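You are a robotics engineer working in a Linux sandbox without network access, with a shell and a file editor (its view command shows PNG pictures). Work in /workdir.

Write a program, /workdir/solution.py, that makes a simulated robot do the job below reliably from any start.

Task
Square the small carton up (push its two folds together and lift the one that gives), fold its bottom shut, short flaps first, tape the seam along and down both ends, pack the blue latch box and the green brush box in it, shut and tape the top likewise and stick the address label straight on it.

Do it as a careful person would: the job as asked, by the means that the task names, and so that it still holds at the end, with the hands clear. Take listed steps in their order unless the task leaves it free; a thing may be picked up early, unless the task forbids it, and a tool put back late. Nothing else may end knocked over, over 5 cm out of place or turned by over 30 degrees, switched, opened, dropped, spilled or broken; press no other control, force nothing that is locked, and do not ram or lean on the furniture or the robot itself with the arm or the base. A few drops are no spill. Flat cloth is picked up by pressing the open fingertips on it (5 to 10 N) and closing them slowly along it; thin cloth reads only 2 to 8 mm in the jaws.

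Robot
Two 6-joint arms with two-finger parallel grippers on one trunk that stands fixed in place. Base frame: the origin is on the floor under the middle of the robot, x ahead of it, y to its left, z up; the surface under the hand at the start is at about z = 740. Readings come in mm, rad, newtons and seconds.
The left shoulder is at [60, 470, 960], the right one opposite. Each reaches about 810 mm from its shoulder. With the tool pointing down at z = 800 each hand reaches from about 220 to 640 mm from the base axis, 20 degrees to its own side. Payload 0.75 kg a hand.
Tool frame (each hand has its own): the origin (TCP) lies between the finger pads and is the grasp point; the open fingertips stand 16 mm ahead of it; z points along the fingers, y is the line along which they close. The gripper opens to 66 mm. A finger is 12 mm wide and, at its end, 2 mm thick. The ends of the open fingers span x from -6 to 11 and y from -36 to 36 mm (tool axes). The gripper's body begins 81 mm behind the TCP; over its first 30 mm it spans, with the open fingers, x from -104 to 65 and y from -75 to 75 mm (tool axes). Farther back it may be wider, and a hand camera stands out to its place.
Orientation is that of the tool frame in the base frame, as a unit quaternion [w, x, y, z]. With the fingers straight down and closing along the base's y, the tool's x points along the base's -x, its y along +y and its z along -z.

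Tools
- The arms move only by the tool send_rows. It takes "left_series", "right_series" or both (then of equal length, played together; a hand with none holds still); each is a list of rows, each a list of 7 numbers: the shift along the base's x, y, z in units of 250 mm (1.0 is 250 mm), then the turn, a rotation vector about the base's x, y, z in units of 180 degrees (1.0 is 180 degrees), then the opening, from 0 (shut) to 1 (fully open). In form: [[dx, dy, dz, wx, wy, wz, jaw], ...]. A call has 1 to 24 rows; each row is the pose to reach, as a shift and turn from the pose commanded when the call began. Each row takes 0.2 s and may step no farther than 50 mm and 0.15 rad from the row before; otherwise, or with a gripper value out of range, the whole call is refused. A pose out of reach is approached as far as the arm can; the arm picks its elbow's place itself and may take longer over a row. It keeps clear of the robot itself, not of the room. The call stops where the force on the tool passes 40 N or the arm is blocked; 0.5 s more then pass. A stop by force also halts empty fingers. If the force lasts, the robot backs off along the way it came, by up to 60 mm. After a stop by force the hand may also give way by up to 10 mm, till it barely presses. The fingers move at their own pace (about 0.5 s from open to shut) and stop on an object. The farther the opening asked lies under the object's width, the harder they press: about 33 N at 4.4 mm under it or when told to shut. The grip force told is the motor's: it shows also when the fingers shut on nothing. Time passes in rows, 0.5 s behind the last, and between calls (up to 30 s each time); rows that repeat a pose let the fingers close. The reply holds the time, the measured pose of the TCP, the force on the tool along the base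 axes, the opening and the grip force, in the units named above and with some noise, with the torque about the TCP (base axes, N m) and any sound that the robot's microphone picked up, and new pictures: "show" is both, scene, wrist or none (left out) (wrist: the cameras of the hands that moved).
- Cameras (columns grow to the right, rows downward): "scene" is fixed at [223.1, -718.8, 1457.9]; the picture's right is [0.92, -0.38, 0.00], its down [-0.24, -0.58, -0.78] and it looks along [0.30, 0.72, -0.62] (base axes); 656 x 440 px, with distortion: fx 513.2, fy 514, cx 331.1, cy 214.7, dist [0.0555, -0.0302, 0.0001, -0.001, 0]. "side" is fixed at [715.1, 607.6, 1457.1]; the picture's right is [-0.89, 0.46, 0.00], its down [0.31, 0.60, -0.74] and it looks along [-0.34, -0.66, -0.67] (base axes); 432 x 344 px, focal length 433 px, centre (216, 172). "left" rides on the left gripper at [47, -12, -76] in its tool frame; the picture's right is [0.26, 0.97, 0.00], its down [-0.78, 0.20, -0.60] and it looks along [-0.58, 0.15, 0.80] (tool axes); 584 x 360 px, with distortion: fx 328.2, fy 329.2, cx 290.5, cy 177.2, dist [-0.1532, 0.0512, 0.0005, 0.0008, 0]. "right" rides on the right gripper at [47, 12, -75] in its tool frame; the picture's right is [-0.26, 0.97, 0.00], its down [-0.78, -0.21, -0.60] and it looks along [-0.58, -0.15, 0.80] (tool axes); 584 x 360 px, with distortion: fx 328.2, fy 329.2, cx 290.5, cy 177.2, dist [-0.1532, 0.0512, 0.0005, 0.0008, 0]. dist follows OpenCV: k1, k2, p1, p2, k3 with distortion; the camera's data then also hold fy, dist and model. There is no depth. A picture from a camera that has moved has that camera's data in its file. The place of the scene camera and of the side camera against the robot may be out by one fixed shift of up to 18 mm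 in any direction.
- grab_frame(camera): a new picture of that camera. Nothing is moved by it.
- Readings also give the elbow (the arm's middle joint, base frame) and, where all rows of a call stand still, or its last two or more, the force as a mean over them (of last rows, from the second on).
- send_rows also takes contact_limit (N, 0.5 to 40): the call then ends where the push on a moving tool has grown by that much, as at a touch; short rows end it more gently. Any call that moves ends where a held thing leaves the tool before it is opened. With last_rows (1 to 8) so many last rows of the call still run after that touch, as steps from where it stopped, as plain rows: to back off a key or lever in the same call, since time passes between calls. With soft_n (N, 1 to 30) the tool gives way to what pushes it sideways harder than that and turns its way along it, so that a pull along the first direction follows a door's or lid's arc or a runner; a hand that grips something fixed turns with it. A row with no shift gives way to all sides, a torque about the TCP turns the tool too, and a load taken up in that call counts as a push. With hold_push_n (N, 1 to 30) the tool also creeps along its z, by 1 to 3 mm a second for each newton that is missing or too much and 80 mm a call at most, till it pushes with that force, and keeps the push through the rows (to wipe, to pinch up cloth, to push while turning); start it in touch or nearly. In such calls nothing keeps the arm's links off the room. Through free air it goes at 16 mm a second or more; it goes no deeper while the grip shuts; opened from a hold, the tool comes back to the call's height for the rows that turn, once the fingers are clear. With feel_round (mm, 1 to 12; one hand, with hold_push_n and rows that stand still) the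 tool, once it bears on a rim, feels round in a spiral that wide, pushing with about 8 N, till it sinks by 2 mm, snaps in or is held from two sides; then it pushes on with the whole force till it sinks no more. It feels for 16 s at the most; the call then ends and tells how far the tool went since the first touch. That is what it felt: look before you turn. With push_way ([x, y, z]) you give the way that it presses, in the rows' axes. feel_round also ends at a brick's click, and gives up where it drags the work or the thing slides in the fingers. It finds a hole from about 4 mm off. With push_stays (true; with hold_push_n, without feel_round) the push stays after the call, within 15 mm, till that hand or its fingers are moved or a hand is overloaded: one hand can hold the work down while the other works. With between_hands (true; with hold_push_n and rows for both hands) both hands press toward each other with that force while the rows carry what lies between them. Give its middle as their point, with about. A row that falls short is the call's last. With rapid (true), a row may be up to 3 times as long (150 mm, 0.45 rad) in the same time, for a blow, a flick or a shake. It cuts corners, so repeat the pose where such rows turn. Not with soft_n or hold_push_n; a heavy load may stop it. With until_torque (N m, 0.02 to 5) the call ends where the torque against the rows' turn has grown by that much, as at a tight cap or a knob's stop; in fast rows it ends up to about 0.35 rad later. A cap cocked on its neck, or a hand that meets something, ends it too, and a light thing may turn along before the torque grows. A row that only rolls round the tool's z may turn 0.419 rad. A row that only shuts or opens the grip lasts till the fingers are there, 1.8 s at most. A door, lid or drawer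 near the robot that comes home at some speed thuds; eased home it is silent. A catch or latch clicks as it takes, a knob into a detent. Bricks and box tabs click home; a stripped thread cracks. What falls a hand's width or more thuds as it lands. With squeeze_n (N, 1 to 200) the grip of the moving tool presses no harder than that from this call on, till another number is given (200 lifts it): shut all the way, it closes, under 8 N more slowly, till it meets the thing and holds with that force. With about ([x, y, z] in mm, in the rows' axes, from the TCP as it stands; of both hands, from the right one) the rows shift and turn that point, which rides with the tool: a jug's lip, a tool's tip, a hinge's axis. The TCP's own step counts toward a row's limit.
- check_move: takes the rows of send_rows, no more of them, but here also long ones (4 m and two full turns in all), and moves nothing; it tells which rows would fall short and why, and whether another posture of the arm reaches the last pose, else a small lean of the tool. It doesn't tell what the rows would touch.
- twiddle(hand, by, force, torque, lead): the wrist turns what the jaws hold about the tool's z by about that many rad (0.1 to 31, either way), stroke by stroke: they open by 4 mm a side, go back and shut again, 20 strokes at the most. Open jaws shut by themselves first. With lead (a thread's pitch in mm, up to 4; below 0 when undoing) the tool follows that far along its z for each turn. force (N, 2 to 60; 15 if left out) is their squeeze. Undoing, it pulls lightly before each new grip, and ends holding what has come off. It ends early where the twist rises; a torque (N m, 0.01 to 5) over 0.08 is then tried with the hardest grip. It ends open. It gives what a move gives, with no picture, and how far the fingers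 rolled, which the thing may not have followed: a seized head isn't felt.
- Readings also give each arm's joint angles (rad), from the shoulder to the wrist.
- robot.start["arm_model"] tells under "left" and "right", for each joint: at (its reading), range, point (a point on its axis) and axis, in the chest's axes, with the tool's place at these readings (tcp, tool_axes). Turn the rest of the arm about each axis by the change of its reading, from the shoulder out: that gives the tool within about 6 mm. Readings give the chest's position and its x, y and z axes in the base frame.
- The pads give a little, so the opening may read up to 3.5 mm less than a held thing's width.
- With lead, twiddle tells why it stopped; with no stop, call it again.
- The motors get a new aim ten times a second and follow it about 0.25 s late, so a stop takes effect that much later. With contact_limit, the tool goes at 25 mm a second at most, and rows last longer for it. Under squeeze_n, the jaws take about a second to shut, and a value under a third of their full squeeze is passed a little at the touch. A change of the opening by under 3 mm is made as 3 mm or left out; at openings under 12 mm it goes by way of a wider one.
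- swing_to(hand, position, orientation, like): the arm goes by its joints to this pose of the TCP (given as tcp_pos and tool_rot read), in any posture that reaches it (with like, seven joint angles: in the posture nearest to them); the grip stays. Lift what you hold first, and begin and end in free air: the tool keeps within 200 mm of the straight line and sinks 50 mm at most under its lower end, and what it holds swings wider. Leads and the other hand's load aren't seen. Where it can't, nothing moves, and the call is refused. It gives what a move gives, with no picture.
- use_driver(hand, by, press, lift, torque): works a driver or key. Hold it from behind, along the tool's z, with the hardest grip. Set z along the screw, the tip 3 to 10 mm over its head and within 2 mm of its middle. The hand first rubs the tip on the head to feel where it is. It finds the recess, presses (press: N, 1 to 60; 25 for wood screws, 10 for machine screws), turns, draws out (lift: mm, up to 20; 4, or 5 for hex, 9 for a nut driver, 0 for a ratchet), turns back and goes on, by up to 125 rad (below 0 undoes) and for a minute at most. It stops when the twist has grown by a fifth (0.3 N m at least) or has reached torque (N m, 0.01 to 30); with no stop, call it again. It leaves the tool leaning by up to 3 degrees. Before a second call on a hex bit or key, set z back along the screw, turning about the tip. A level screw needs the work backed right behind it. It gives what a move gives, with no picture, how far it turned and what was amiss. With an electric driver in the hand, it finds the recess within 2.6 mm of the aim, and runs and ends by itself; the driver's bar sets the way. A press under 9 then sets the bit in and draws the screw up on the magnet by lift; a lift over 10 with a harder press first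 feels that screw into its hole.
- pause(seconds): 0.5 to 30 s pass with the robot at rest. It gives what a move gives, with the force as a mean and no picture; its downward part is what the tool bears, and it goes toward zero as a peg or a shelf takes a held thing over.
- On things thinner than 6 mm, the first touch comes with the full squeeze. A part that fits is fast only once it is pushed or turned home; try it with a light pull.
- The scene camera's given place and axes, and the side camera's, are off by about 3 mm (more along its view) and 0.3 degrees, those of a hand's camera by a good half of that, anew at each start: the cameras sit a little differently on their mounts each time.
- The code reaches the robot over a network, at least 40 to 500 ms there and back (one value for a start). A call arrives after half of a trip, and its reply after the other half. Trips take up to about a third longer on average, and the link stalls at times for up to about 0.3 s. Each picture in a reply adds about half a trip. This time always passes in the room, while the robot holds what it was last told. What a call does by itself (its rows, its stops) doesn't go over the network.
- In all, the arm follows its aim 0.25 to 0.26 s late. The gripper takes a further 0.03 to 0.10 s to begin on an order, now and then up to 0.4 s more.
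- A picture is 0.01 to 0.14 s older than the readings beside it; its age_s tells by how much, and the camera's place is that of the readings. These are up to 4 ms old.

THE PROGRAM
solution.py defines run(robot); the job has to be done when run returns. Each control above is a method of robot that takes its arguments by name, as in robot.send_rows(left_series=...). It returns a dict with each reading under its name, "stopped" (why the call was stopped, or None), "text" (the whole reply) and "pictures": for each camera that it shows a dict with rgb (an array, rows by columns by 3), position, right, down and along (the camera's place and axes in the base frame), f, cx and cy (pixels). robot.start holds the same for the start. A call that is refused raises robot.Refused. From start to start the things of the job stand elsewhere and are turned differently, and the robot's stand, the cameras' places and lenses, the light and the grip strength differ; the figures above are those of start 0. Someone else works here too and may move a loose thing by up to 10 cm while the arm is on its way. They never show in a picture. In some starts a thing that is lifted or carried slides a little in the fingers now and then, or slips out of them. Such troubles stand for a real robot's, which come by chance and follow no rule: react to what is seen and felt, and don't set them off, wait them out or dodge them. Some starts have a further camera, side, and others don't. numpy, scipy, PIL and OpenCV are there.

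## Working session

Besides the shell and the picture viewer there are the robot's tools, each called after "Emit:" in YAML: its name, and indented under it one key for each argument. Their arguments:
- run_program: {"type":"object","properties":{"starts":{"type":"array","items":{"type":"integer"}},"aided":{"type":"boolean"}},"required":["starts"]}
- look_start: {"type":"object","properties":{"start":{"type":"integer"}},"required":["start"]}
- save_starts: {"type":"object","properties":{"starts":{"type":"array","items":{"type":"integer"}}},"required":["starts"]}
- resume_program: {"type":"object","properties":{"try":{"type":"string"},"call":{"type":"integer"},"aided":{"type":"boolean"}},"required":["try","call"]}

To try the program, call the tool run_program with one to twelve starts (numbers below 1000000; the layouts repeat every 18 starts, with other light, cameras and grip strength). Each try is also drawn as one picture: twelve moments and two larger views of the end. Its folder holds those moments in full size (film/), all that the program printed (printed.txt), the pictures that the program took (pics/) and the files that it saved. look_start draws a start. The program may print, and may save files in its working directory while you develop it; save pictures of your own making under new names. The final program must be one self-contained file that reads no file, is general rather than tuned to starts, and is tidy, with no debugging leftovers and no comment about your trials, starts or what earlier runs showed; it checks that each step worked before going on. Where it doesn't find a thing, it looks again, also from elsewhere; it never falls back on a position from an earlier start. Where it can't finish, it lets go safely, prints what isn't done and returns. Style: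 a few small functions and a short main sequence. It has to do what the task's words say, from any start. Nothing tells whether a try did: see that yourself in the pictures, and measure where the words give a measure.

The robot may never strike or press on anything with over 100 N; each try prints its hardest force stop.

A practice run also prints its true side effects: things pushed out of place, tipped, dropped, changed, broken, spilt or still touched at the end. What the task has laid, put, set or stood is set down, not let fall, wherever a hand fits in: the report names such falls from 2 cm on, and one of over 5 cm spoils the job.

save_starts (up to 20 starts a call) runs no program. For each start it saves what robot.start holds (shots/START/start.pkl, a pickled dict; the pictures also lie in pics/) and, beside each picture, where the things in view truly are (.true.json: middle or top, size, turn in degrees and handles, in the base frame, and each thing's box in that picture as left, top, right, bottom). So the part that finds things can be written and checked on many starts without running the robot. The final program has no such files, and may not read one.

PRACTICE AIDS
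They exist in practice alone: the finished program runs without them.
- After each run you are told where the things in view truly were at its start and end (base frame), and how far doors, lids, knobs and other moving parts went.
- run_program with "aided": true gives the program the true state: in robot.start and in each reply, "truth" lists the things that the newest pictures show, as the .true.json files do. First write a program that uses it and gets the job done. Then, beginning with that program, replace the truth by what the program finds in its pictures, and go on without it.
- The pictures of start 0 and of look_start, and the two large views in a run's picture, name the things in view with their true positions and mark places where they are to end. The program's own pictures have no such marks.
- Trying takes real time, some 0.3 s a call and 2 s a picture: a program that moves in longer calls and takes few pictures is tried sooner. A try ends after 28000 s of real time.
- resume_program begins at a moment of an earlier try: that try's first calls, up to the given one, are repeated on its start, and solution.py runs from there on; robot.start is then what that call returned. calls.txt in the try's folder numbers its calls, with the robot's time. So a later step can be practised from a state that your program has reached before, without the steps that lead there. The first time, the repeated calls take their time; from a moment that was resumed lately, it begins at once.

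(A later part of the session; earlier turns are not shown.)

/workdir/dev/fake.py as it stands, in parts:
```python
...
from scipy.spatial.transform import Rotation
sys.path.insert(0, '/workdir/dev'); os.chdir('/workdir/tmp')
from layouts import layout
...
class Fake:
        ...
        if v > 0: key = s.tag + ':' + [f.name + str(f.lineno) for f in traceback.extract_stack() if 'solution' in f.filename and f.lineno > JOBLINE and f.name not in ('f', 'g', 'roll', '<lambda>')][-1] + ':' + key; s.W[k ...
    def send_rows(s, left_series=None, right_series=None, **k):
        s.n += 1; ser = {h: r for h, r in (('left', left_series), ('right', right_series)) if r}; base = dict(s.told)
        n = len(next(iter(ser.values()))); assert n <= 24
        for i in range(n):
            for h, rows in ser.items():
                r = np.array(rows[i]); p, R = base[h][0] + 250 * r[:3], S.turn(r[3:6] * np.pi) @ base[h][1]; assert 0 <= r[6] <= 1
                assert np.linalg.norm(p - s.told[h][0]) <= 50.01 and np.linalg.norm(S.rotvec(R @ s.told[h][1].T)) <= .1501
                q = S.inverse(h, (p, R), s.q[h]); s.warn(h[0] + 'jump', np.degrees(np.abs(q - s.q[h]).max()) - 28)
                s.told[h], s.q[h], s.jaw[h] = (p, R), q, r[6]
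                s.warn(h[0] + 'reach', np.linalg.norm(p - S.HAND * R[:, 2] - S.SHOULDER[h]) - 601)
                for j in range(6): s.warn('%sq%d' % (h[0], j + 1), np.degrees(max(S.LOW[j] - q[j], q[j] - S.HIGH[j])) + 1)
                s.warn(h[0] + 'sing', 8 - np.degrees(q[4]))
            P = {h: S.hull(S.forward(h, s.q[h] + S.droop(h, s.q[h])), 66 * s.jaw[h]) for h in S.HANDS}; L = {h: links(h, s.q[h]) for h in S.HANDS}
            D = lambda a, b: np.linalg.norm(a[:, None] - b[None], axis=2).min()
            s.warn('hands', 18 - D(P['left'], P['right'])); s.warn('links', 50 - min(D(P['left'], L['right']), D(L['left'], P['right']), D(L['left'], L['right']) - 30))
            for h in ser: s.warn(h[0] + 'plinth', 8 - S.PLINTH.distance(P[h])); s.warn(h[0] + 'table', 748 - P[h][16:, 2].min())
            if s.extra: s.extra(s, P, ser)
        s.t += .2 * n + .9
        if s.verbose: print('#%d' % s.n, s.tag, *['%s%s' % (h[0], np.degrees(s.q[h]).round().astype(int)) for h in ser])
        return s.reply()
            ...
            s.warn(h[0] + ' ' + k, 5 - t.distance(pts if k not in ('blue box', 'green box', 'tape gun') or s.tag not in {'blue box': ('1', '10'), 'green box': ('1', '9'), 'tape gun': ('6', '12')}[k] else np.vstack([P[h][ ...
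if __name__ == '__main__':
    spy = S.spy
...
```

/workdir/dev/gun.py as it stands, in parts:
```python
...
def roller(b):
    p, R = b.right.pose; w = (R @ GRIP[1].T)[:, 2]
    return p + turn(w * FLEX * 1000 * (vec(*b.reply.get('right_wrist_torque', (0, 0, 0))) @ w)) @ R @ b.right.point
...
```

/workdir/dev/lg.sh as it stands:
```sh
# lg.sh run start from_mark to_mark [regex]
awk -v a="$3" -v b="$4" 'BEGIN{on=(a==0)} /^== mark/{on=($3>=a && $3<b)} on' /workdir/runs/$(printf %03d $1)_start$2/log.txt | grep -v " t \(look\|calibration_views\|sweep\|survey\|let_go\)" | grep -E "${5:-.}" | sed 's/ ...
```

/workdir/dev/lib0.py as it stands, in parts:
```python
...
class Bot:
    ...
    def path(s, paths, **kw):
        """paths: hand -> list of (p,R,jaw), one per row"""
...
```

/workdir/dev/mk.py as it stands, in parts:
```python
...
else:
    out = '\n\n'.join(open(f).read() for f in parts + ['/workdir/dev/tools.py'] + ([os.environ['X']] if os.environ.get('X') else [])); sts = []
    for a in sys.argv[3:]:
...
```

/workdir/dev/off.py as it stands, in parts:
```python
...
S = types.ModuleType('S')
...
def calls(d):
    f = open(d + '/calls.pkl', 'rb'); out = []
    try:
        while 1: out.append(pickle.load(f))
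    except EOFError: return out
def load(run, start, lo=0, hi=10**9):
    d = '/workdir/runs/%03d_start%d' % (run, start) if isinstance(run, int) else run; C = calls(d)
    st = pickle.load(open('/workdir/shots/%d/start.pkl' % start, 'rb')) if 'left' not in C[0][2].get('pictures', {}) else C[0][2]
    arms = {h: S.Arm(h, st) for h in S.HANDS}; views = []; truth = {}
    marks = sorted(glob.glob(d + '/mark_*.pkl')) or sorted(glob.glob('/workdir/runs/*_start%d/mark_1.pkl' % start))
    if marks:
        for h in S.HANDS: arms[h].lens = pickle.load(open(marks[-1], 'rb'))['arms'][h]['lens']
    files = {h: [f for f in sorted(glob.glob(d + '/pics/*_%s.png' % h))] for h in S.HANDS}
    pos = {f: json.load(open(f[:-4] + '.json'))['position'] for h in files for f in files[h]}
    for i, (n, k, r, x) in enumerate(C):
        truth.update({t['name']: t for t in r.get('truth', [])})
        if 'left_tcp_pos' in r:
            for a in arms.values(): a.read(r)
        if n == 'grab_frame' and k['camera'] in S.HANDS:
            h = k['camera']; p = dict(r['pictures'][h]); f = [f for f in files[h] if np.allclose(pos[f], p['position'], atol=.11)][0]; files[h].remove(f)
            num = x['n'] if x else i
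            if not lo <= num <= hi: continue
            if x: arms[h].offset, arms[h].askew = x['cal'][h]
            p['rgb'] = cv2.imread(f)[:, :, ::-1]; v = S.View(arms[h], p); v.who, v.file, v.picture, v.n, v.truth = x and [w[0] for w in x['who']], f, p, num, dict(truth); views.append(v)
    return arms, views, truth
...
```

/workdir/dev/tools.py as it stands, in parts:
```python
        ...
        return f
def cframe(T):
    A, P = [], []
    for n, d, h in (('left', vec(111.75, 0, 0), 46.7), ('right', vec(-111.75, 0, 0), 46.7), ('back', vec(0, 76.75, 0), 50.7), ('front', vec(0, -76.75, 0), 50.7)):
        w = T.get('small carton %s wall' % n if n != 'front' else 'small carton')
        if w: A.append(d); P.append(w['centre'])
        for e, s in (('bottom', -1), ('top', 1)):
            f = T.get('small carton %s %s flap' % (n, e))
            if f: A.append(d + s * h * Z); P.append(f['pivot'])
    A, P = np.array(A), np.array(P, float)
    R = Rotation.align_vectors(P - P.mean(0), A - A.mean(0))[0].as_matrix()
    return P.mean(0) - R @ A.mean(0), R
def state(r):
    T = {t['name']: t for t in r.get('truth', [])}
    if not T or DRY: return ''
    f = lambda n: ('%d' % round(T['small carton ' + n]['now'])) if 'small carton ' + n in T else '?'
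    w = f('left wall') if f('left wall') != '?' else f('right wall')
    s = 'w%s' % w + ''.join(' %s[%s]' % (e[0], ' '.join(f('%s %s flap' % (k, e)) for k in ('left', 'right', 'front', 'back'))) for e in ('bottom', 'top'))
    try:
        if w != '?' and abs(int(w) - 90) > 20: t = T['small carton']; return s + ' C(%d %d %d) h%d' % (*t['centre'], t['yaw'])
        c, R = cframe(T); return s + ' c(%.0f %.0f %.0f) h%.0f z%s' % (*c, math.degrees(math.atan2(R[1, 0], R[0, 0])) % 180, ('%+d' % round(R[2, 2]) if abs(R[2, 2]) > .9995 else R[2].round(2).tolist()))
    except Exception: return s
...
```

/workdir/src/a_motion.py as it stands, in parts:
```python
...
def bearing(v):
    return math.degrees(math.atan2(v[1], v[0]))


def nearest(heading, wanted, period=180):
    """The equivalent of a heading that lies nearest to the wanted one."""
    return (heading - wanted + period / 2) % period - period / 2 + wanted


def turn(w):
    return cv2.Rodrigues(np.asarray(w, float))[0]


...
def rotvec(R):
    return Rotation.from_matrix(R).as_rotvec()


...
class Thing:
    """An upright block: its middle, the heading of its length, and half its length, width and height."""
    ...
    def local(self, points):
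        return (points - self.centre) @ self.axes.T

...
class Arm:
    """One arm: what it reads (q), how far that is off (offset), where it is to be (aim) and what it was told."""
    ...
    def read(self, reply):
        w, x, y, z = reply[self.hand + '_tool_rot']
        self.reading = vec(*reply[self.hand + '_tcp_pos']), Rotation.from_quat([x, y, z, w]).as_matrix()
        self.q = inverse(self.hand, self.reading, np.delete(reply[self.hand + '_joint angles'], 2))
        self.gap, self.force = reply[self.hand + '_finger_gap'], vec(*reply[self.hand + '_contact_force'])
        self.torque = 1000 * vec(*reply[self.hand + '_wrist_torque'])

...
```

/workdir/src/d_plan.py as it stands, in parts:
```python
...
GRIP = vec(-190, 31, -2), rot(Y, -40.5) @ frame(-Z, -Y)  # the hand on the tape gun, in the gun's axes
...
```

View /workdir/tmp/a.png

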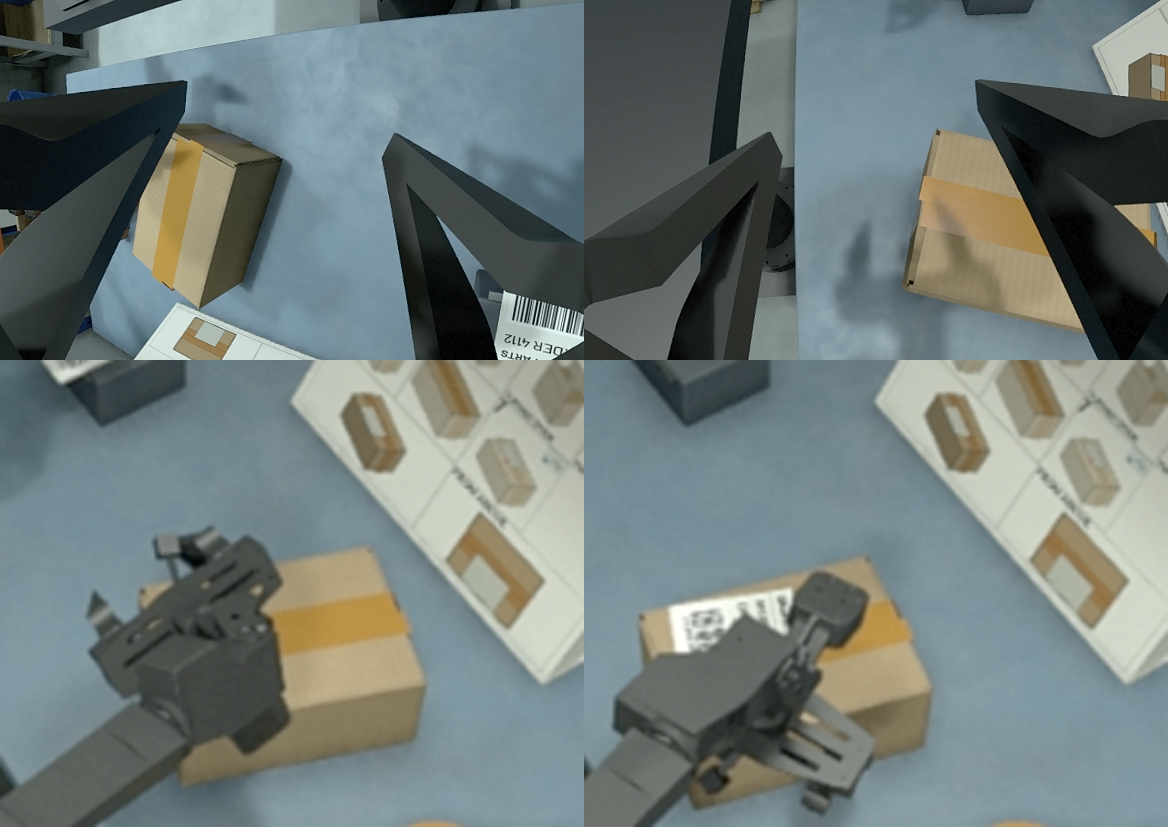

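```bash
cd /workdir && cat > tmp/t1.py <<'E'
import sys; sys.path.insert(0,'dev')
from off import *
C=calls('runs/048_start13')
for i,(n,k,r,x) in enumerate(C):
    if x and x['n'] in (449,):
        print(r['stopped']); print(np.array(k['right_series'])[:6]*[250,250,250,180,180,180,1])
    if x and x['n'] in (446,448,449,242,244): print(x['n'], r['right_joint angles'], r['right_tcp_pos'], r['right_contact_force'])
E
python3 tmp/t1.py; W=190 bash dev/lg.sh 48 13 13 15 | sed 's/ w8.*c(/ c(/' | head -60; echo; W=190 bash dev/lg.sh 48 17 6 7 | sed 's/ w8.*c(/ c(/' | head -90; echo;  W=190 bash dev/lg.sh 48 8 6 7 | sed 's/ w8.*c(/ c(/' | head -90
```

```text
242 [1.602, 0.656, 0.0, 0.883, -0.963, 1.332, 0.653] [200.9, 115.9, 1061.4] [-0.1, 1.5, -3.6]
244 [1.602, 0.656, 0.0, 0.883, -0.963, 1.332, 0.653] [201.1, 115.8, 1061.5] [-0.8, 0.3, -3.7]
446 [1.642, 0.867, 0.0, 0.834, -1.058, 1.375, 0.757] [187.7, 131.4, 969.0] [0.9, -5.9, -4.6]
448 [1.642, 0.867, 0.0, 0.833, -1.058, 1.377, 0.756] [187.7, 131.5, 969.4] [0.3, -3.2, -3.6]
stopped in row 4 (right hand): the force on the tool passed its limit at 40 N (the readings are from after the stop); the commanded pose is now the measured one
[[  9.4 -11.5  29.1   3.8   2.8  -0.    0. ]
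 [ 17.  -21.   49.4   6.8   5.4   0.1   0. ]
 [ 24.6 -30.5  69.7   9.7   8.    0.3   0. ]
 [ 32.1 -39.9  90.2  12.4  10.5   0.6   0. ]
 [ 39.5 -49.4 110.7  15.3  13.    0.8   0. ]
 [ 46.9 -58.9 131.3  18.2  15.5   1.    0. ]]
449 [1.611, 0.859, 0.0, 0.956, -0.995, 1.309, 0.798] [197.9, 117.8, 924.0] [1.0, -11.9, -3.3]
== mark 13 call 465 stick the label on
#467 1217s t peel_label:1484 L(311 370 999) e(0 0 -1) F(0 2 1) g66 R(300 -365 993) e(-9 5 -7) F(-2 0 0) g66 c(498 -211 792) h161 z+1
#468 1222s t approach:731 L(464 212 872) e(0 -1 -3) F(1 -1 0) g46 c(498 -211 792) h161 z+1
   SEE label guess (549 212 -1) -> [549.9 213.   -0.7]  True 0.75 469 (true [550.0 220.0 815.0] -90.0 0)
#471 1226s m peel_label:1486 L(483 215 814) e(3 1 -1) F(1 -1 -1) g46 c(498 -211 792) h161 z+1
#473 1230s m peel_label:1488 L(509 213 811) e(-1 0 -1) F(-1 0 -2) g46 c(498 -211 792) h161 z+1
#474 1232s m peel_label:1489 L(509 213 823) e(-1 -1 1) F(-2 2 -1) g10 c(498 -211 792) h161 z+1
#475 1234s g peel_label:1490 L(516 213 834) e(6 0 11) F(5 1 4) g0 c(498 -211 792) h161 z+1
#476 1237s m peel_label:1492 L(519 213 856) e(-1 0 1) F(-1 2 -1) g0 c(498 -211 792) h161 z+1
#477 1241s m peel_label:1493 L(527 213 946) e(-3 0 1) F(-2 2 -1) g0 c(498 -211 792) h161 z+1
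#478 1244s t stick_label:1505 L(461 -163 970) e(-3 0 5) F(2 -5 1) g0 c(498 -211 792) h161 z+1
#479 1247s m stick_label:1506 L(475 -164 927) e(-2 1 -17) F(1 -4 -3) g0 c(498 -211 792) h161 z+1
#484 1258s m stick_label:1508 L(469 -172 929) e(-1 2 -28) F(4 -10 -2) g0 c(498 -211 792) h161 z+1
#485 1262s t stick_label:1509 R(527 -199 905) e(-10 2 -12) F(-1 0 -1) g0 c(498 -211 792) h161 z+1
#486 1265s m dab:1500 R(529 -201 849) e(-13 2 -8) F(-10 -3 2) g0 c(498 -211 792) h161 z+1
#487 1267s m dab:1501 R(531 -200 848) e(-11 3 1) F(-13 -7 15) g0 c(499 -211 792) h161 z+1
#488 1268s m stick_label:1512 R(532 -200 851) e(-10 3 -6) F(2 0 1) g0 c(499 -211 792) h161 z+1
#489 1270s m dab:1500 R(511 -193 849) e(-8 1 -8) F(3 0 1) g0 c(481 -204 792) h162 z+1
#490 1272s m dab:1501 R(511 -192 848) e(-8 1 1) F(-4 -6 17) g0 c(481 -204 792) h162 z+1
#491 1274s m stick_label:1512 R(510 -193 849) e(-9 1 -8) F(2 0 1) g0 c(481 -204 792) h162 z+1
#492 1275s m dab:1500 R(498 -189 849) e(-7 -1 -8) F(3 -2 1) g0 c(470 -201 792) h163 z+1
#493 1277s m dab:1501 R(498 -188 848) e(-7 0 1) F(-2 -5 17) g0 c(470 -201 792) h163 z+1
#494 1283s m stick_label:1514 L(470 -172 942) e(0 2 -14) F(-1 4 1) g0 c(470 -201 792) h163 z+1
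#495 1285s g stick_label:1515 L(470 -172 943) e(0 2 -13) F(-2 7 1) g10 c(470 -201 792) h163 z+1
#497 1293s m stick_label:1516 L(440 -158 851) e(3 2 -7) F(2 -4 3) g9 c(470 -200 792) h163 z+1
#498 1296s m stick_label:1517 L(367 -132 889) e(0 0 -17) F(1 -5 0) g10 c(470 -200 792) h163 z+1
#499 1301s t stick_label:1518 L(314 366 999) e(4 -4 -1) F(0 -1 0) g66 c(470 -200 792) h163 z+1
#500 1302s m stick_label:1520 R(495 -187 849) e(-10 1 -7) F(-2 -2 0) g0 c(470 -200 792) h163 z+1
#501 1304s m dab:1500 R(473 -178 849) e(-9 0 -8) F(5 0 3) g0 c(450 -194 792) h164 z+1
#502 1306s m dab:1501 R(474 -178 848) e(-8 0 1) F(-5 -4 17) g0 c(450 -194 792) h164 z+1
#503 1307s m stick_label:1520 R(473 -178 849) e(-9 0 -8) F(4 0 1) g0 c(450 -193 792) h164 z+1
#504 1309s m dab:1500 R(452 -170 849) e(-9 0 -8) F(5 0 3) g0 c(428 -186 792) h166 z+1
#505 1311s m dab:1501 R(453 -169 849) e(-8 0 2) F(-5 -6 17) g0 c(428 -186 792) h166 z+1
#506 1313s m stick_label:1522 R(451 -169 893) e(-10 1 -14) F(1 -1 -1) g0 c(427 -187 792) h166 z+1
#507 1317s t stick_label:1523 R(301 -366 993) e(-8 4 -7) F(0 0 0) g66 c(427 -187 792) h166 z+1
== mark 14 call 509 end
DONE

== mark 6 call 186 tape the bottom
#187 469s t tape:1424 L(309 368 1002) e(-1 -1 2) F(-2 0 -1) g66 c(383 -67 866) h136
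#188 474s t approach:731 R(497 -542 845) e(1 -1 0) F(-1 0 -2) g66 c(384 -68 866) h137
   SEE tape gun guess (674 -505 22) -> [ 672.7 -503.8   21.9]  False 0.97 84 (true [520.0 -511.0 769.0] 22.0 0)
#190 476s m take_gun:1340 R(498 -543 796) e(2 -1 1) F(-1 1 1) g66 c(384 -68 866) h137
#193 480s m take_gun:1342 R(498 -542 755) e(2 0 0) F(0 1 -1) g66 c(384 -68 866) h137
#194 482s g take_gun:1343 R(498 -542 755) e(2 0 1) F(3 0 0) g22 c(384 -68 866) h137
#195 485s m take_gun:1346 R(495 -542 815) e(-1 0 0) F(-2 1 -4) g22 c(384 -68 866) h137
#198 498s m take_gun:1347 R(543 -197 1068) e(2 -4 -3) F(6 2 -2) g22 c(383 -67 866) h136
#200 505s t tape:1427 L(378 -59 1004) e(0 0 -1) F(0 -1 1) g66 c(383 -67 866) h136
#201 508s m hold_down:1372 L(379 -60 941) e(1 0 6) F(1 1 3) g66 c(383 -67 866) h136
#202 509s m hold_down:1373 L(378 -59 919) e(0 1 -2) F(1 0 15) g32 c(383 -67 866) h136
#203 511s m roll:1365 R(569 -225 1022) e(-1 -4 -1) F(1 -1 -4) g22 c(383 -67 866) h136
#205 515s m roll:1365 R(549 -202 1022) e(-1 -1 -2) F(5 -2 -5) g23 c(383 -67 866) h136
#207 520s m roll:1365 R(550 -202 1068) e(-1 -1 -3) F(6 -4 -5) g23 c(383 -67 866) h137
#208 523s m roll:1365 R(571 -222 1070) e(0 -1 -1) F(6 0 -4) g22 c(383 -67 866) h137
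#209 525s m roll:1365 R(570 -221 1022) e(-1 -1 -2) F(0 0 -5) g22 c(383 -66 866) h137
#211 529s m roll:1365 R(550 -202 1022) e(0 0 -2) F(9 -4 -5) g24 c(383 -66 866) h137
#213 534s m roll:1365 R(550 -202 1068) e(0 0 -3) F(5 -5 -7) g24 c(383 -66 866) h137
#214 537s m roll:1365 R(570 -222 1072) e(0 -1 1) F(-3 0 -5) g22 c(383 -66 866) h137
#215 539s m roll:1365 R(570 -221 1024) e(0 0 0) F(-3 -1 -7) g22 c(383 -66 866) h137
#216 541s m roll:1365 R(548 -201 1023) e(-2 0 -2) F(3 -5 -5) g27 c(383 -66 866) h137
#218 546s m roll:1365 R(547 -199 1068) e(-2 2 -3) F(9 -5 -4) g27 c(383 -66 866) h137
#219 552s m roll:1365 R(503 -156 1110) e(-1 3 0) F(2 2 -4) g22 c(383 -66 866) h137
#220 554s m roll:1365 R(496 -153 1111) e(-2 -1 5) F(-2 -1 3) g22 c(383 -66 866) h137
#221 556s m roll:1365 R(474 -134 1109) e(-3 -1 5) F(-3 -2 1) g22 c(383 -66 866) h137
#222 558s m tape:1432 L(376 -60 946) e(-2 0 0) F(-1 -2 0) g33 c(383 -65 866) h137
#223 559s m tape:1433 L(367 5 973) e(-2 1 -2) F(0 -1 -1) g33 c(383 -64 866) h137
#225 567s t tape:1434 L(440 6 969) e(0 0 -2) F(5 -4 0) g0 c(383 -64 866) h137
#226 569s m hold_down:1372 L(418 -16 936) e(-1 0 0) F(-2 2 -2) g0 c(383 -64 866) h137
#227 571s m hold_down:1373 L(416 -16 923) e(-2 0 2) F(-3 3 19) g0 c(382 -66 866) h137
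  #228 heard: snap
#228 574s m roll:1365 R(404 -66 1118) e(3 -5 7) F(0 -2 4) g22 c(382 -66 866) h137
#229 579s m roll:1365 R(274 58 1089) e(1 0 -1) F(0 -5 -2) g23 c(383 -65 866) h137
#230 583s m roll:1365 R(220 108 1051) e(0 0 2) F(0 8 1) g22 c(383 -65 866) h137
#231 585s m roll:1365 R(215 113 1051) e(1 0 2) F(0 -5 -4) g22 c(383 -65 866) h137
#232 586s m roll:1365 R(211 118 1053) e(1 0 3) F(-1 6 0) g22 c(383 -65 866) h137
#233 588s m roll:1365 R(203 123 1052) e(-2 1 3) F(-2 8 0) g22 c(383 -65 866) h137
#234 589s m roll:1365 R(199 125 1051) e(-2 -1 2) F(0 -12 -6) g22 c(383 -65 866) h137
#235 591s m roll:1365 R(196 130 1047) e(0 0 -2) F(0 -1 -5) g22 c(383 -65 866) h137
#236 593s m roll:1365 R(195 132 1018) e(0 1 -3) F(-2 2 -5) g22 c(383 -65 866) h137
#237 595s m roll:1365 R(201 127 1025) e(4 -2 4) F(-1 -8 -7) g23 w92 b[93 90 90 53] c(388 -69 866) h138
#238 597s m roll:1365 R(204 123 995) e(3 -2 0) F(-3 8 -6) g24 w92 b[93 90 90 53] c(388 -69 866) h138
#239 599s m roll:1365 R(214 114 1017) e(2 -1 -2) F(-3 4 -4) g24 w92 b[93 90 90 53] c(388 -69 866) h138
#240 602s m roll:1365 R(237 95 1042) e(3 0 -1) F(-2 6 -4) g24 w92 b[93 90 90 53] c(388 -69 866) h138
#241 604s m roll:1365 R(249 82 1053) e(2 0 -1) F(-3 4 -5) g24 w92 b[93 90 90 53] c(388 -69 866) h138
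#242 606s m roll:1365 R(263 68 1062) e(0 1 0) F(-2 5 -5) g24 w92 b[93 90 90 53] c(388 -69 866) h138
#243 608s m roll:1365 R(278 54 1068) e(0 1 0) F(-3 7 -4) g24 w92 b[93 90 90 53] c(388 -69 866) h138
#244 613s m roll:1365 R(216 114 1031) e(4 -1 4) F(-3 4 -4) g24 w92 b[93 90 90 53] c(388 -69 866) h139
#245 616s m roll:1365 R(237 95 1051) e(4 0 -1) F(-2 0 -6) g24 w92 b[93 90 90 53] c(388 -69 866) h139
#246 618s m roll:1365 R(250 83 1060) e(2 1 -2) F(-2 9 -4) g24 w92 b[93 90 90 53] c(388 -69 866) h139
#247 620s m roll:1365 R(264 68 1070) e(1 1 -1) F(-2 1 -6) g24 w92 b[93 90 90 53] c(388 -69 866) h139
#248 622s m roll:1365 R(279 54 1077) e(0 1 0) F(-2 8 -3) g24 w92 b[93 90 90 53] c(388 -69 866) h139
#250 628s m roll:1365 R(216 113 1016) e(4 -2 4) F(-1 -6 -5) g24 w92 b[93 90 90 53] c(388 -69 866) h139
#251 631s m roll:1365 R(237 94 1036) e(3 -1 0) F(-1 0 -5) g24 w92 b[93 90 90 53] c(388 -69 866) h139
#252 633s m roll:1365 R(249 82 1044) e(2 1 -3) F(-3 12 -2) g24 w92 b[93 90 90 53] c(388 -69 866) h139
#253 634s m roll:1365 R(264 68 1055) e(1 0 0) F(-3 6 -4) g24 w92 b[93 90 90 53] c(388 -69 866) h139
#254 636s m roll:1365 R(278 54 1066) e(0 1 4) F(-3 2 -4) g24 w92 b[93 90 90 52] c(388 -69 866) h139
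FAILED tape the bottom : the tape is not cut
#256 638s g let_go:1531 L(418 -16 923) e(-1 0 3) F(2 -2 18) g10 w92 b[93 90 90 51] c(390 -70 866) h138
#257 640s g let_go:1531 R(283 51 1067) e(4 -2 6) F(-1 6 -1) g37 w92 b[93 90 90 46] c(390 -70 866) h138
  #258 STOP row 5 (right hand): the held thing left the tool; the commanded pose is now the
  #258 heard: thud thud
#258 642s m let_go:1532 L(419 -16 1000) e(0 0 0) F(-5 5 -2) g12 R(282 52 1142) e(0 0 0) F(2 5 4) g36 c(404 -104 866) h146
#260 648s t tape:1424 L(310 368 999) e(-1 -2 -1) F(0 0 1) g66 c(404 -104 866) h146
#262 655s t approach:731 R(494 -539 840) e(-1 2 -5) F(0 0 -1) g64 c(404 -104 866) h147
   SEE tape gun guess (674 -505 22) -> [ 674.4 -504.9   21.5]  False -0.99 0 (true [289.0 26.0 1011.0] -8.0 97)
   SEE tape gun guess (674 -505 22) -> [ 674.4 -504.9   21.5]  False -0.99 0 (true [289.0 26.0 1011.0] -8.0 97)
   SEE tape gun guess (744 -355 -20) -> [ 744.4 -354.9  -20.5]  False -0.38 0 (true [289.0 26.0 1011.0] -8.0 97)
#266 660s m approach:740 R(494 -543 906) e(-2 -1 1) F(-2 1 -1) g64 c(404 -104 866) h147
   SEE tape gun guess (674 -505 22) -> [ 674.4 -504.9   21.5]  False -0.99 0 (true [289.0 26.0 1011.0] -8.0 97)
   SEE tape gun guess (584 -355 -20) -> [ 584.4 -354.9  -20.5]  False -0.80 0 (true [289.0 26.0 1011.0] -8.0 97)
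   SEE tape gun guess (674 -505 22) -> [ 674.4 -504.9   21.5]  False -0.98 0 (true [289.0 26.0 1011.0] -8.0 97)
   SEE tape gun guess (794 -365 -20) -> [ 794.4 -364.9  -20.5]  False -0.54 0 (true [289.0 26.0 1011.0] -8.0 97)
   SEE tape gun guess (674 -505 22) -> [ 674.4 -504.9   21.5]  False -0.97 0 (true [289.0 26.0 1011.0] -8.0 97)
   SEE tape gun guess (524 -355 -20) -> [ 524.4 -354.9  -20.5]  False -0.25 0 (true [289.0 26.0 1011.0] -8.0 97)
FAILED tape the bottom : the tape gun is not to be seen as it should be

== mark 6 call 175 tape the bottom
#176 427s t tape:1424 L(311 370 1002) e(1 0 2) F(0 0 0) g66 c(383 -53 866) h136
#178 438s t approach:731 R(451 -478 842) e(4 1 -3) F(1 1 -2) g66 c(383 -53 866) h136
   SEE tape gun guess (618 -544 -11) -> [ 615.6 -538.4   -9.6]  False 0.99 112 (true [488.0 -463.0 769.0] -10.0 0)
#184 445s m take_gun:1340 R(446 -480 792) e(-2 -1 -2) F(-1 -1 -1) g66 c(383 -53 866) h136
#189 452s m take_gun:1342 R(448 -481 753) e(1 -2 -2) F(0 0 -3) g66 c(383 -53 866) h136
#190 454s g take_gun:1343 R(448 -481 754) e(1 -1 -1) F(1 0 0) g22 c(383 -53 866) h136
#191 457s m take_gun:1346 R(447 -478 813) e(0 1 -2) F(-1 1 -5) g22 c(383 -53 866) h136
#195 476s m take_gun:1347 R(537 -185 1078) e(1 0 6) F(2 1 -5) g22 c(383 -52 866) h135
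#197 482s t tape:1427 L(377 -49 1009) e(2 1 3) F(2 -4 3) g66 c(383 -53 866) h136
#199 486s m hold_down:1372 L(376 -50 942) e(1 0 7) F(0 0 2) g66 c(383 -53 866) h136
#200 488s m hold_down:1373 L(373 -50 920) e(-2 0 0) F(0 0 16) g33 c(383 -52 866) h135
#201 490s m roll:1365 R(570 -214 1033) e(5 -1 9) F(4 0 -4) g22 c(383 -52 866) h136
#203 494s m roll:1365 R(546 -199 1023) e(1 -4 -1) F(4 -4 -6) g22 c(383 -52 866) h136
#205 499s m roll:1365 R(545 -196 1071) e(0 -2 0) F(3 -5 -6) g23 c(383 -52 866) h136
#206 501s m roll:1365 R(565 -213 1073) e(0 0 2) F(4 1 -3) g22 c(383 -52 866) h136
#207 503s m roll:1365 R(565 -213 1025) e(0 0 2) F(2 0 -5) g22 c(383 -52 866) h136
#209 507s m roll:1365 R(546 -198 1023) e(1 -4 -1) F(8 -6 -4) g23 c(383 -51 866) h136
#211 512s m roll:1365 R(545 -196 1069) e(1 -2 -2) F(8 -4 -5) g23 c(383 -51 866) h136
#212 515s m roll:1365 R(565 -214 1072) e(0 -1 1) F(4 0 -4) g22 c(383 -51 866) h136
#213 517s m roll:1365 R(564 -214 1025) e(-1 -1 1) F(-2 0 -6) g22 c(383 -51 866) h136
#214 519s m roll:1365 R(546 -196 1024) e(1 -3 0) F(14 -6 -2) g25 c(382 -51 866) h136
#216 524s m roll:1365 R(545 -196 1069) e(0 -2 -2) F(6 -6 -6) g25 c(381 -50 866) h136
#217 527s m roll:1365 R(564 -213 1071) e(-1 1 1) F(0 0 -5) g22 c(381 -50 866) h136
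FAILED tape the bottom : the tape does not stick
#219 529s g let_go:1531 L(373 -48 920) e(-2 2 0) F(0 0 13) g44 c(380 -52 866) h136
  #220 heard: thud
#220 530s g let_go:1531 R(566 -213 1073) e(1 1 3) F(4 0 0) g34 c(380 -52 866) h136
#221 532s m let_go:1532 L(373 -51 1000) e(-2 -1 0) F(0 0 -1) g45 R(563 -213 1150) e(-2 0 -1) F(-3 -1 -3) g34 c(380 -51 866) h136
#224 541s t tape:1424 L(309 369 1002) e(-1 -1 2) F(-1 0 -2) g66 c(380 -51 866) h136
#226 548s t approach:731 R(446 -478 841) e(-2 1 -4) F(2 0 -1) g64 c(380 -51 866) h136
   SEE tape gun guess (618 -544 -11) -> [ 617.9 -543.5  -10.9]  False -0.99 0 (true [614.0 -320.0 767.0] 112.0 176)
   SEE tape gun guess (618 -544 -11) -> [ 617.9 -543.5  -10.9]  False -0.99 0 (true [614.0 -320.0 767.0] 112.0 176)
   SEE tape gun guess (588 -434 -53) -> [ 587.9 -433.5  -52.9]  False -0.14 0 (true [614.0 -320.0 767.0] 112.0 176)
#232 556s m approach:740 R(449 -478 909) e(1 1 4) F(0 0 0) g64 c(380 -51 866) h136
   SEE tape gun guess (618 -544 -11) -> [ 617.9 -543.5  -10.9]  False -0.99 0 (true [614.0 -320.0 767.0] 112.0 176)
   SEE tape gun guess (688 -404 -46) -> [ 687.9 -403.5  -45.9]  False 0.60 0 (true [614.0 -320.0 767.0] 112.0 176)
   SEE tape gun guess (618 -544 -11) -> [ 617.9 -543.5  -10.9]  False -0.98 0 (true [614.0 -320.0 767.0] 112.0 176)
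   SEE tape gun guess (678 -404 -53) -> [ 677.9 -403.5  -52.9]  False 0.87 0 (true [614.0 -320.0 767.0] 112.0 176)
   SEE tape gun guess (618 -544 -11) -> [ 617.9 -543.5  -10.9]  False -0.97 0 (true [614.0 -320.0 767.0] 112.0 176)
   SEE tape gun guess (698 -394 -39) -> [ 688.4 -377.3  -38.5]  False 0.02 35 (true [614.0 -320.0 767.0] 112.0 176)
FAILED tape the bottom : the tape gun is not to be seen as it should be
```

```bash
cd /workdir && cat dev/gun.py | head -60; cat > tmp/t1.py <<'E'
import sys; sys.path.insert(0,'dev')
from off import *
C=calls('runs/048_start8')
for i,(n,k,r,x) in enumerate(C):
    if x and x['n'] in (189,203,205):
        print(x['n'],[ t for t in r.get('truth',[]) if 'gun' in t['name']])
E
python3 tmp/t1.py; cat dev/crop.py; ls runs/044_start13/pics | head -80 | tr '\n' ' '
```

```text
SKEW = 40.5
GRIP = vec(-190, 31, -2), rot(Y, -SKEW) @ frame(-Z, -Y)
def gun_hand(p, G): return p + G @ GRIP[0], G @ GRIP[1]
def gun_axes(f, g): return np.column_stack([f, Z, np.cross(f, Z)]) @ rz(-math.radians(g))
def in_tool(p): return GRIP[1].T @ (p - GRIP[0])
def gun_true(b):
    t = {t['name']: t for t in b.reply['truth']}.get('yellow tape gun')
    if not t or DRY: return ''
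    p, R = b.right.pose; G = R @ GRIP[1].T; o = p - G @ GRIP[0]
    ce, ha = G.T @ (vec(*t['centre']) - o), G.T @ (vec(*t['handles'][0]) - o); a = ce - ha
    return '   gun off %s skew %+.1f gamma %+.1f T%s' % (ha - vec(-235, 33.5, 0), -math.degrees(math.atan2(a[2], a[0])), 10.3 - math.degrees(math.atan2(a[1], math.hypot(a[0], a[2]))), np.round(1000 * G.T @ vec(*b.reply.get('right_wrist_torque', (0, 0, 0)))))
def take_gun(b, o, G, f, to):
    r = b.right; up = lambda z: gun_hand(o + z * Z, G)
    b.swing({'right': up(110)}, {'right': 1}, wrist=(0, 1, 2.5)); b.move({'right': up(45)}, 25); b.trim('right'); b.move({'right': up(0)}, 10); b.grip('right', 0); say(b, 'grip', ['right'], 0); log(gun_true(b))
    r.weight, r.mass, r.point = 4., in_tool(vec(-115, 48, 0)), in_tool(vec(0, 0, 0))
    b.move({'right': up(60)}, 8); say(b, 'lift', ['right'], 0); log(gun_true(b))
    p = up(280)[0]; yaw = math.degrees(math.atan2(f[1], f[0]) - math.atan2(G[1, 1], G[0, 1])) % 360; G1 = G @ rot(Y, 45)
    b.move({'right': [(up(170)[0], G @ GRIP[1]), (p, G1 @ GRIP[1])]}, 20); say(b, 'pitched', ['right'], 0); log(gun_true(b))
    b.move({'right': [(p + t * (to[0] + 30 * Z - p) * vec(.7, .7, 1), rot(Z, yaw * t) @ G1 @ GRIP[1]) for t in (.25, .5, .75, 1)] + [to]}, 15); b.trim('right'); say(b, 'upright', ['right'], 0); log(gun_true(b))
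FLEX = math.radians(4.2) / 1000
def gun_pose(p, G, force):
    p, R = gun_hand(p, G); w = G[:, 2]
    torque = np.cross(-G @ GRIP[0], force) + np.cross(G @ (vec(-115, 48, 0) - GRIP[0]), 5.0 * Z)
    return p, turn(w * FLEX * (torque @ w)) @ R
def roller(b):
    p, R = b.right.pose; w = (R @ GRIP[1].T)[:, 2]
    return p + turn(w * FLEX * 1000 * (vec(*b.reply.get('right_wrist_torque', (0, 0, 0))) @ w)) @ R @ b.right.point
def true_roller(b):
    t = {t['name']: t for t in b.reply['truth']}.get('yellow tape gun')
    if not t or DRY: return np.zeros(3)
    ce, ha = vec(*t['centre']), vec(*t['handles'][0]); w = (b.right.pose[1] @ GRIP[1].T)[:, 2]; a = unit(ce - ha); w = unit(w - a * (w @ a))
    u = rot(w, -10.3) @ a
    return ce + 141.5 * u - 50.5 * np.cross(w, u)
189 [{'name': 'yellow tape gun', 'centre': [488.0, -463.0, 769.0], 'size': [307.0, 125.0, 58.0], 'yaw': -10.0, 'tilt': 0, 'foot_top_z': [740.0, 798.0], 'handles': [[393.0, -464.0, 769.0]]}]
203 [{'name': 'yellow tape gun', 'centre': [545.0, -202.0, 983.0], 'size': [307.0, 125.0, 58.0], 'yaw': 102.0, 'tilt': 102, 'foot_top_z': [815.0, 1151.0], 'handles': [[541.0, -227.0, 1074.0]]}]
205 [{'name': 'yellow tape gun', 'centre': [545.0, -201.0, 1030.0], 'size': [307.0, 125.0, 58.0], 'yaw': 101.0, 'tilt': 102, 'foot_top_z': [862.0, 1198.0], 'handles': [[540.0, -225.0, 1122.0]]}]
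# crop.py out scale cx,cy,cz half files...   (crop round a base-frame point)
import sys, json, cv2, numpy as np
out, sc, P, half = sys.argv[1], float(sys.argv[2]), np.array([float(x) for x in sys.argv[3].split(',')]), float(sys.argv[4]); T=[]
for f in sys.argv[5:]:
    c=json.load(open(f[:-4]+'.json')); c=c.get('camera',c) if isinstance(c.get('camera'),dict) else c
    d=P-np.array(c['position']); z=d@np.array(c['along']); fx=c.get('f',c.get('fx'))
    u=c['cx']+fx*(d@np.array(c['right']))/z; v=c['cy']+fx*(d@np.array(c['down']))/z; h=fx*half/z
    n=int(sc); k=n/(2*h); M=np.array([[k,0,n/2-k*u],[0,k,n/2-k*v]])
    im=cv2.warpAffine(cv2.imread(f),M,(n,n),flags=cv2.INTER_CUBIC); im=(255*(im/255.)**0.7).astype(np.uint8)
    cv2.putText(im,f.split('/')[-1],(3,12),0,0.4,(0,255,255),1); T.append(im)
cols=min(len(T),max(1,1400//int(sc)))
while len(T)%cols: T.append(0*T[0])
cv2.imwrite(out,np.vstack([np.hstack(T[i:i+cols]) for i in range(0,len(T),cols)]))
000_left.json 000_left.png 000_right.json 000_right.png 000_scene.json 000_scene.png 000_side.json 000_side.png 004_right.json 004_right.png 006_right.json 006_right.png 010_left.json 010_left.png 013_left.json 013_left.png 016_left.json 016_left.png 018_left.json 018_left.png 022_left.json 022_left.png 026_left.json 026_left.png 029_left.json 029_left.png 036_left.json 036_left.png 039_left.json 039_left.png 041_left.json 041_left.png 044_left.json 044_left.png 046_left.json 046_left.png 050_right.json 050_right.png 053_right.json 053_right.png 055_right.json 055_right.png 060_right.json 060_right.png 062_right.json 062_right.png 068_right.json 068_right.png 071_right.json 071_right.png 073_right.json 073_right.png 
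```

```bash
cd /workdir && cat > dev/gunlog.py <<'E'
# gunlog.py run start lo hi : true gun pose against the hand and the carton
import sys; sys.path.insert(0,'/workdir/dev')
from off import *
import math
from scipy.optimize import least_squares
from scipy.spatial.transform import Rotation
src=open('/workdir/dev/tools.py').read(); i=src.index('def cframe'); j=src.index('def state'); exec(src[i:j], S.__dict__)
def gun_axes(t, G0):
    a=np.subtract(t['centre'],t['handles'][0])
    def res(x):
        G=S.turn(x)@G0; u=G[:,0]; h=math.hypot(u[0],u[1])
        return np.r_[(G@[93.5,17,0]-a)/0.6, (math.degrees(math.acos(np.clip(G[2,2],-1,1)))-t['tilt'])/0.4, h*((S.bearing(u)-t['yaw']+180)%360-180)/0.5, x/0.5]
    r=least_squares(res,np.zeros(3)); G=S.turn(r.x)@G0
    return np.array(t['centre'])-G@[-141.5,50.5,0],G,r.cost
if __name__=='__main__':
  run,start,lo,hi=map(int,sys.argv[1:5]); d='/workdir/runs/%03d_start%d'%(run,start); C=calls(d); T={}
  arm=S.Arm('right',pickle.load(open('/workdir/shots/%d/start.pkl'%start,'rb')) if 'left' not in C[0][2].get('pictures',{}) else C[0][2])
  for n,k,r,x in C:
    T.update({t['name']:t for t in r.get('truth',[])})
    if not x or not lo<=x['n']<=hi or 'right_tcp_pos' not in r or n!='send_rows' or 'right_series' not in k: continue
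    t={t['name']:t for t in r.get('truth',[])}.get('yellow tape gun')
    if not t: continue
    arm.read(r); arm.offset=x['cal']['right'][0]; p,R=arm.pose; G0=R@S.GRIP[1].T
    o,G,cost=gun_axes(t,G0); rel=np.degrees(S.rotvec(G0.T@G)); tcp=G.T@(p-o)
    c,Rc=S.cframe({k:v for k,v in T.items()}); h=S.nearest(S.bearing(Rc[:,0]),135); cart=S.Thing(c,h)
    l=cart.local(o)-(0,0,S.TOP); u,w=cart.axes@G[:,0],cart.axes@G[:,2]
    print('#%d %-12s roller(%4.0f %3.0f %4.0f) pitch %5.1f axle yaw %5.1f tilt %5.1f | in grip rot%s tcp%s F%s g%.1f %s'%(x['n'],x['who'][-2][0] if x['who'][-2][0]!='play' else [w[0] for w in x['who'] if w[0] not in('play','move','g','f','roll','run')][-1],*l,math.degrees(math.atan2(-u[2],-u[0])),math.degrees(math.asin(w[0])),math.degrees(math.asin(w[2])),rel.round(0),tcp.round(0),(cart.axes@arm.force).round(0),arm.gap,r['text'].partition('heard')[2].partition('\n')[0][:30]))
E
python3 dev/gunlog.py 48 8 188 217 | sed 's/\. / /g; s/\.\]/]/g'; echo; python3 dev/gunlog.py 48 17 193 238| sed 's/\. / /g; s/\.\]/]/g'
```

```text
#188 trim         roller(-507 -182 -152) pitch   0.0 axle yaw  -0.0 tilt  90.0 | in grip rot[ 0 -0  2] tcp[-190   26   37] F[ 2 -3 -1] g65.6 
#189 take_gun     roller(-507 -182 -152) pitch   0.0 axle yaw  -0.0 tilt  90.0 | in grip rot[ 0 -0  1] tcp[-188   27   -4] F[-0 -0 -3] g65.6 
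#190 grip         roller(-508 -184 -152) pitch   0.0 axle yaw   0.0 tilt  90.0 | in grip rot[ 0 -0  2] tcp[-188   31   -3] F[-1  1 -0] g21.8 
#191 take_gun     roller(-507 -188 -123) pitch  12.0 axle yaw  -7.4 tilt  79.8 | in grip rot[-2 10  1] tcp[-189   31   -5] F[ 1 -0 -5] g21.8 
#192 take_gun     roller(-421 -173  -14) pitch  63.3 axle yaw -36.1 tilt  35.0 | in grip rot[ 1 13 -0] tcp[-189   30   -5] F[ 5 -6 -9] g21.8 
#193 take_gun     roller(-363 -29   44) pitch  63.9 axle yaw -19.2 tilt  43.0 | in grip rot[-2 12  1] tcp[-189   31   -6] F[ 3 -9 -9] g21.8 
#194 take_gun     roller(-287 -197   29) pitch  67.5 axle yaw -24.2 tilt  33.0 | in grip rot[ 0 12 -0] tcp[-187   32   -2] F[  4  -8 -10] g21.8 
#195 take_gun     roller(-175  44  -18) pitch  87.7 axle yaw  -1.6 tilt -14.0 | in grip rot[-1 13 -0] tcp[-189   34   -2] F[-1  2 -5] g21.8 
#201 start_tape   roller(-157  47  -40) pitch 109.4 axle yaw   5.0 tilt -13.1 | in grip rot[ 1 12 -0] tcp[-189   35   -2] F[-3  3 -4] g21.8 
#202 trim         roller(-150  40  -47) pitch 110.6 axle yaw   4.1 tilt -12.0 | in grip rot[ 0 12 -0] tcp[-189   35   -2] F[-1  1 -5] g21.8 
#203 start_tape   roller(-127  37  -50) pitch 109.7 axle yaw   4.1 tilt -12.0 | in grip rot[-1 12  5] tcp[-190   36   -2] F[-6 -1 -6] g22.4 
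#205 start_tape   roller(-128  37   -5) pitch 108.8 axle yaw   3.6 tilt -12.0 | in grip rot[-1 12  6] tcp[-190   36   -2] F[-5 -1 -6] g22.7 
#206 start_tape   roller(-154  40   -3) pitch 108.8 axle yaw   3.6 tilt -12.0 | in grip rot[ 0 12  1] tcp[-191   35   -1] F[-2  4 -3] g21.8 
#207 start_tape   roller(-154  40  -51) pitch 108.8 axle yaw   3.6 tilt -12.0 | in grip rot[ 0 12  1] tcp[-191   35   -1] F[-1  1 -5] g21.8 
#208 trim         roller(-154  37  -52) pitch 108.8 axle yaw   2.4 tilt -12.1 | in grip rot[-1 12  2] tcp[-191   35   -2] F[ 2 -2 -6] g21.8 
#209 start_tape   roller(-126  34  -53) pitch 109.6 axle yaw   4.0 tilt -11.1 | in grip rot[-1 12  7] tcp[-192   36   -2] F[-10   1  -4] g23.4 
#211 start_tape   roller(-125  34   -7) pitch 109.6 axle yaw   2.9 tilt -11.1 | in grip rot[-1 11  7] tcp[-192   36   -2] F[-8  3 -5] g23.4 
#212 start_tape   roller(-152  34   -7) pitch 109.0 axle yaw   2.6 tilt -10.9 | in grip rot[-1 11  1] tcp[-194   35   -3] F[-3  3 -4] g21.8 
#213 start_tape   roller(-153  29  -56) pitch 108.7 axle yaw   0.8 tilt -10.9 | in grip rot[-3 11  2] tcp[-193   35   -3] F[ 1 -1 -6] g21.8 
#214 start_tape   roller(-127  23  -57) pitch 109.5 axle yaw  -3.4 tilt -11.2 | in grip rot[-8  9 10] tcp[-194   35   -3] F[-14   5  -2] g25.0 
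#216 start_tape   roller(-126  17  -14) pitch 109.2 axle yaw  -5.3 tilt -10.9 | in grip rot[-10   8  10] tcp[-195   36   -4] F[-9  0 -6] g25.0 
#217 start_tape   roller(-150  27  -11) pitch 109.4 axle yaw   2.7 tilt  -9.9 | in grip rot[-1 10  1] tcp[-197   35   -5] F[-0  0 -5] g21.8 

#193 take_gun     roller(-509 -119 -152) pitch   0.0 axle yaw   0.0 tilt  90.0 | in grip rot[ 0 -0  0] tcp[-184   30   -2] F[ 1  1 -1] g66.1 
#194 grip         roller(-510 -118 -152) pitch  -0.0 axle yaw   0.0 tilt  90.0 | in grip rot[0 0 2] tcp[-184   34   -1] F[-2  3  0] g21.7 
#195 take_gun     roller(-512 -127 -134) pitch  30.3 axle yaw  -4.1 tilt  76.0 | in grip rot[-2 14  0] tcp[-186   34   -3] F[ 2 -1 -4] g21.7 
#196 take_gun     roller(-421 -166  -23) pitch  89.5 axle yaw  -2.8 tilt  30.0 | in grip rot[ 3 14 -0] tcp[-186   32    1] F[-2  0 -5] g21.7 
#197 take_gun     roller(-203 -166   11) pitch 116.9 axle yaw  47.6 tilt  31.0 | in grip rot[ 1 14 -0] tcp[-189   32   -4] F[  6  -8 -11] g21.7 
#198 take_gun     roller(-180  42  -27) pitch  87.6 axle yaw  -1.6 tilt -13.0 | in grip rot[-0 13  1] tcp[-187   33   -4] F[-3  6 -2] g21.7 
#203 start_tape   roller(-154  37  -50) pitch 110.0 axle yaw   1.5 tilt -13.0 | in grip rot[-2 13  1] tcp[-187   34   -4] F[-1 -0 -4] g21.7 
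#204 trim         roller(-154  44  -48) pitch 109.6 axle yaw   3.7 tilt -13.1 | in grip rot[-0 14  1] tcp[-187   33   -4] F[-3  4 -3] g21.7 
#205 start_tape   roller(-129  42  -55) pitch 107.7 axle yaw   4.3 tilt -12.1 | in grip rot[-0 13  7] tcp[-189   35   -4] F[-5  2 -5] g23.1 
#207 start_tape   roller(-128  42   -8) pitch 108.0 axle yaw   4.6 tilt -11.9 | in grip rot[-0 13  7] tcp[-188   35   -4] F[-7  2 -5] g23.1 
#208 start_tape   roller(-156  44   -6) pitch 108.5 axle yaw   5.8 tilt -12.0 | in grip rot[ 2 14  1] tcp[-189   34   -4] F[-4  4 -4] g21.7 
#209 start_tape   roller(-154  45  -53) pitch 109.0 axle yaw   5.7 tilt -12.1 | in grip rot[ 2 14  1] tcp[-190   33   -4] F[ 1  0 -5] g21.7 
#210 trim         roller(-154  45  -51) pitch 109.0 axle yaw   5.7 tilt -12.1 | in grip rot[ 1 14  1] tcp[-189   33   -4] F[ 1 -1 -5] g21.7 
#211 start_tape   roller(-127  35  -56) pitch 108.5 axle yaw   0.1 tilt -12.0 | in grip rot[-4 12  9] tcp[-190   35   -4] F[-10   3  -5] g24.1 
#213 start_tape   roller(-127  33  -11) pitch 108.4 axle yaw  -0.8 tilt -12.0 | in grip rot[-6 11 10] tcp[-190   35   -5] F[-7  0 -7] g24.1 
#214 start_tape   roller(-153  34   -7) pitch 108.9 axle yaw   3.1 tilt -11.0 | in grip rot[-1 11  1] tcp[-192   34   -6] F[ 2 -2 -5] g21.7 
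#215 start_tape   roller(-152  33  -55) pitch 109.3 axle yaw   2.1 tilt -10.9 | in grip rot[-2 11  1] tcp[-192   33   -6] F[ 2 -3 -7] g21.7 
#216 start_tape   roller(-129  16  -65) pitch 107.4 axle yaw  -7.0 tilt -10.0 | in grip rot[-11   7  13] tcp[-195   34   -6] F[-6 -1 -5] g26.6 
#218 start_tape   roller(-128   9  -21) pitch 107.2 axle yaw -11.2 tilt  -9.8 | in grip rot[-15   5  14] tcp[-195   34   -7] F[-10   2  -4] g27.3 : rip, rip
#219 start_tape   roller( -83  31   13) pitch 100.6 axle yaw   4.5 tilt  -9.4 | in grip rot[ 2 10 -0] tcp[-198   33  -10] F[-0  3 -4] g21.7 
#220 start_tape   roller( -81  27   12) pitch  98.8 axle yaw   1.1 tilt -10.4 | in grip rot[-1 10 -0] tcp[-198   33  -10] F[ 1 -2  3] g21.7 
#221 start_tape   roller( -47  26   11) pitch 100.1 axle yaw   1.6 tilt -10.1 | in grip rot[-0 10 -0] tcp[-198   33  -10] F[ 1 -4  1] g21.7 
#228 draw_tape    roller(  19  27   12) pitch  90.6 axle yaw  -0.2 tilt -10.0 | in grip rot[-0  9 -1] tcp[-198   33   -9] F[-2 -2  4] g21.7 : snap
#229 draw_tape    roller(  57  24   11) pitch  46.2 axle yaw  -4.2 tilt  -7.0 | in grip rot[1 8 6] tcp[-197   33   -7] F[-4 -3 -2] g23.1 
#230 draw_tape    roller(  89  24   11) pitch  29.1 axle yaw  -5.8 tilt  -6.0 | in grip rot[1 7 3] tcp[-198   32   -7] F[5 6 1] g22.0 
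#231 draw_tape    roller(  96  24   12) pitch  28.9 axle yaw  -6.0 tilt  -6.0 | in grip rot[1 8 3] tcp[-199   32   -7] F[-4 -4 -4] g22.0 
#232 draw_tape    roller( 104  25   11) pitch  29.8 axle yaw  -6.0 tilt  -6.0 | in grip rot[1 8 2] tcp[-198   32   -7] F[5 4 0] g22.0 
#233 draw_tape    roller( 115  24    7) pitch  30.9 axle yaw  -6.2 tilt  -6.0 | in grip rot[1 7 1] tcp[-199   32   -7] F[7 5 0] g21.7 
#234 draw_tape    roller( 125  24    0) pitch  33.3 axle yaw  -6.3 tilt  -6.0 | in grip rot[ 1  8 -0] tcp[-200   32   -7] F[-9 -9 -6] g21.7 
#235 draw_tape    roller( 131  26   -4) pitch  33.7 axle yaw  -6.3 tilt  -6.0 | in grip rot[ 1  8 -1] tcp[-199   31   -7] F[-1 -0 -5] g21.7 
#236 draw_tape    roller( 126  26  -27) pitch  30.9 axle yaw  -7.2 tilt  -5.0 | in grip rot[ 0  8 -2] tcp[-199   31   -7] F[ 3  0 -5] g22.0 
#237 draw_tape    roller( 126  29  -24) pitch  32.1 axle yaw  -5.3 tilt  -5.0 | in grip rot[ 1  8 -7] tcp[-200   31   -8] F[-4 -7 -7] g23.4 
#238 draw_tape    roller( 124  27  -56) pitch  33.2 axle yaw  -1.9 tilt  -8.0 | in grip rot[ 5  7 -8] tcp[-200   31   -7] F[ 7  4 -6] g24.1 
```

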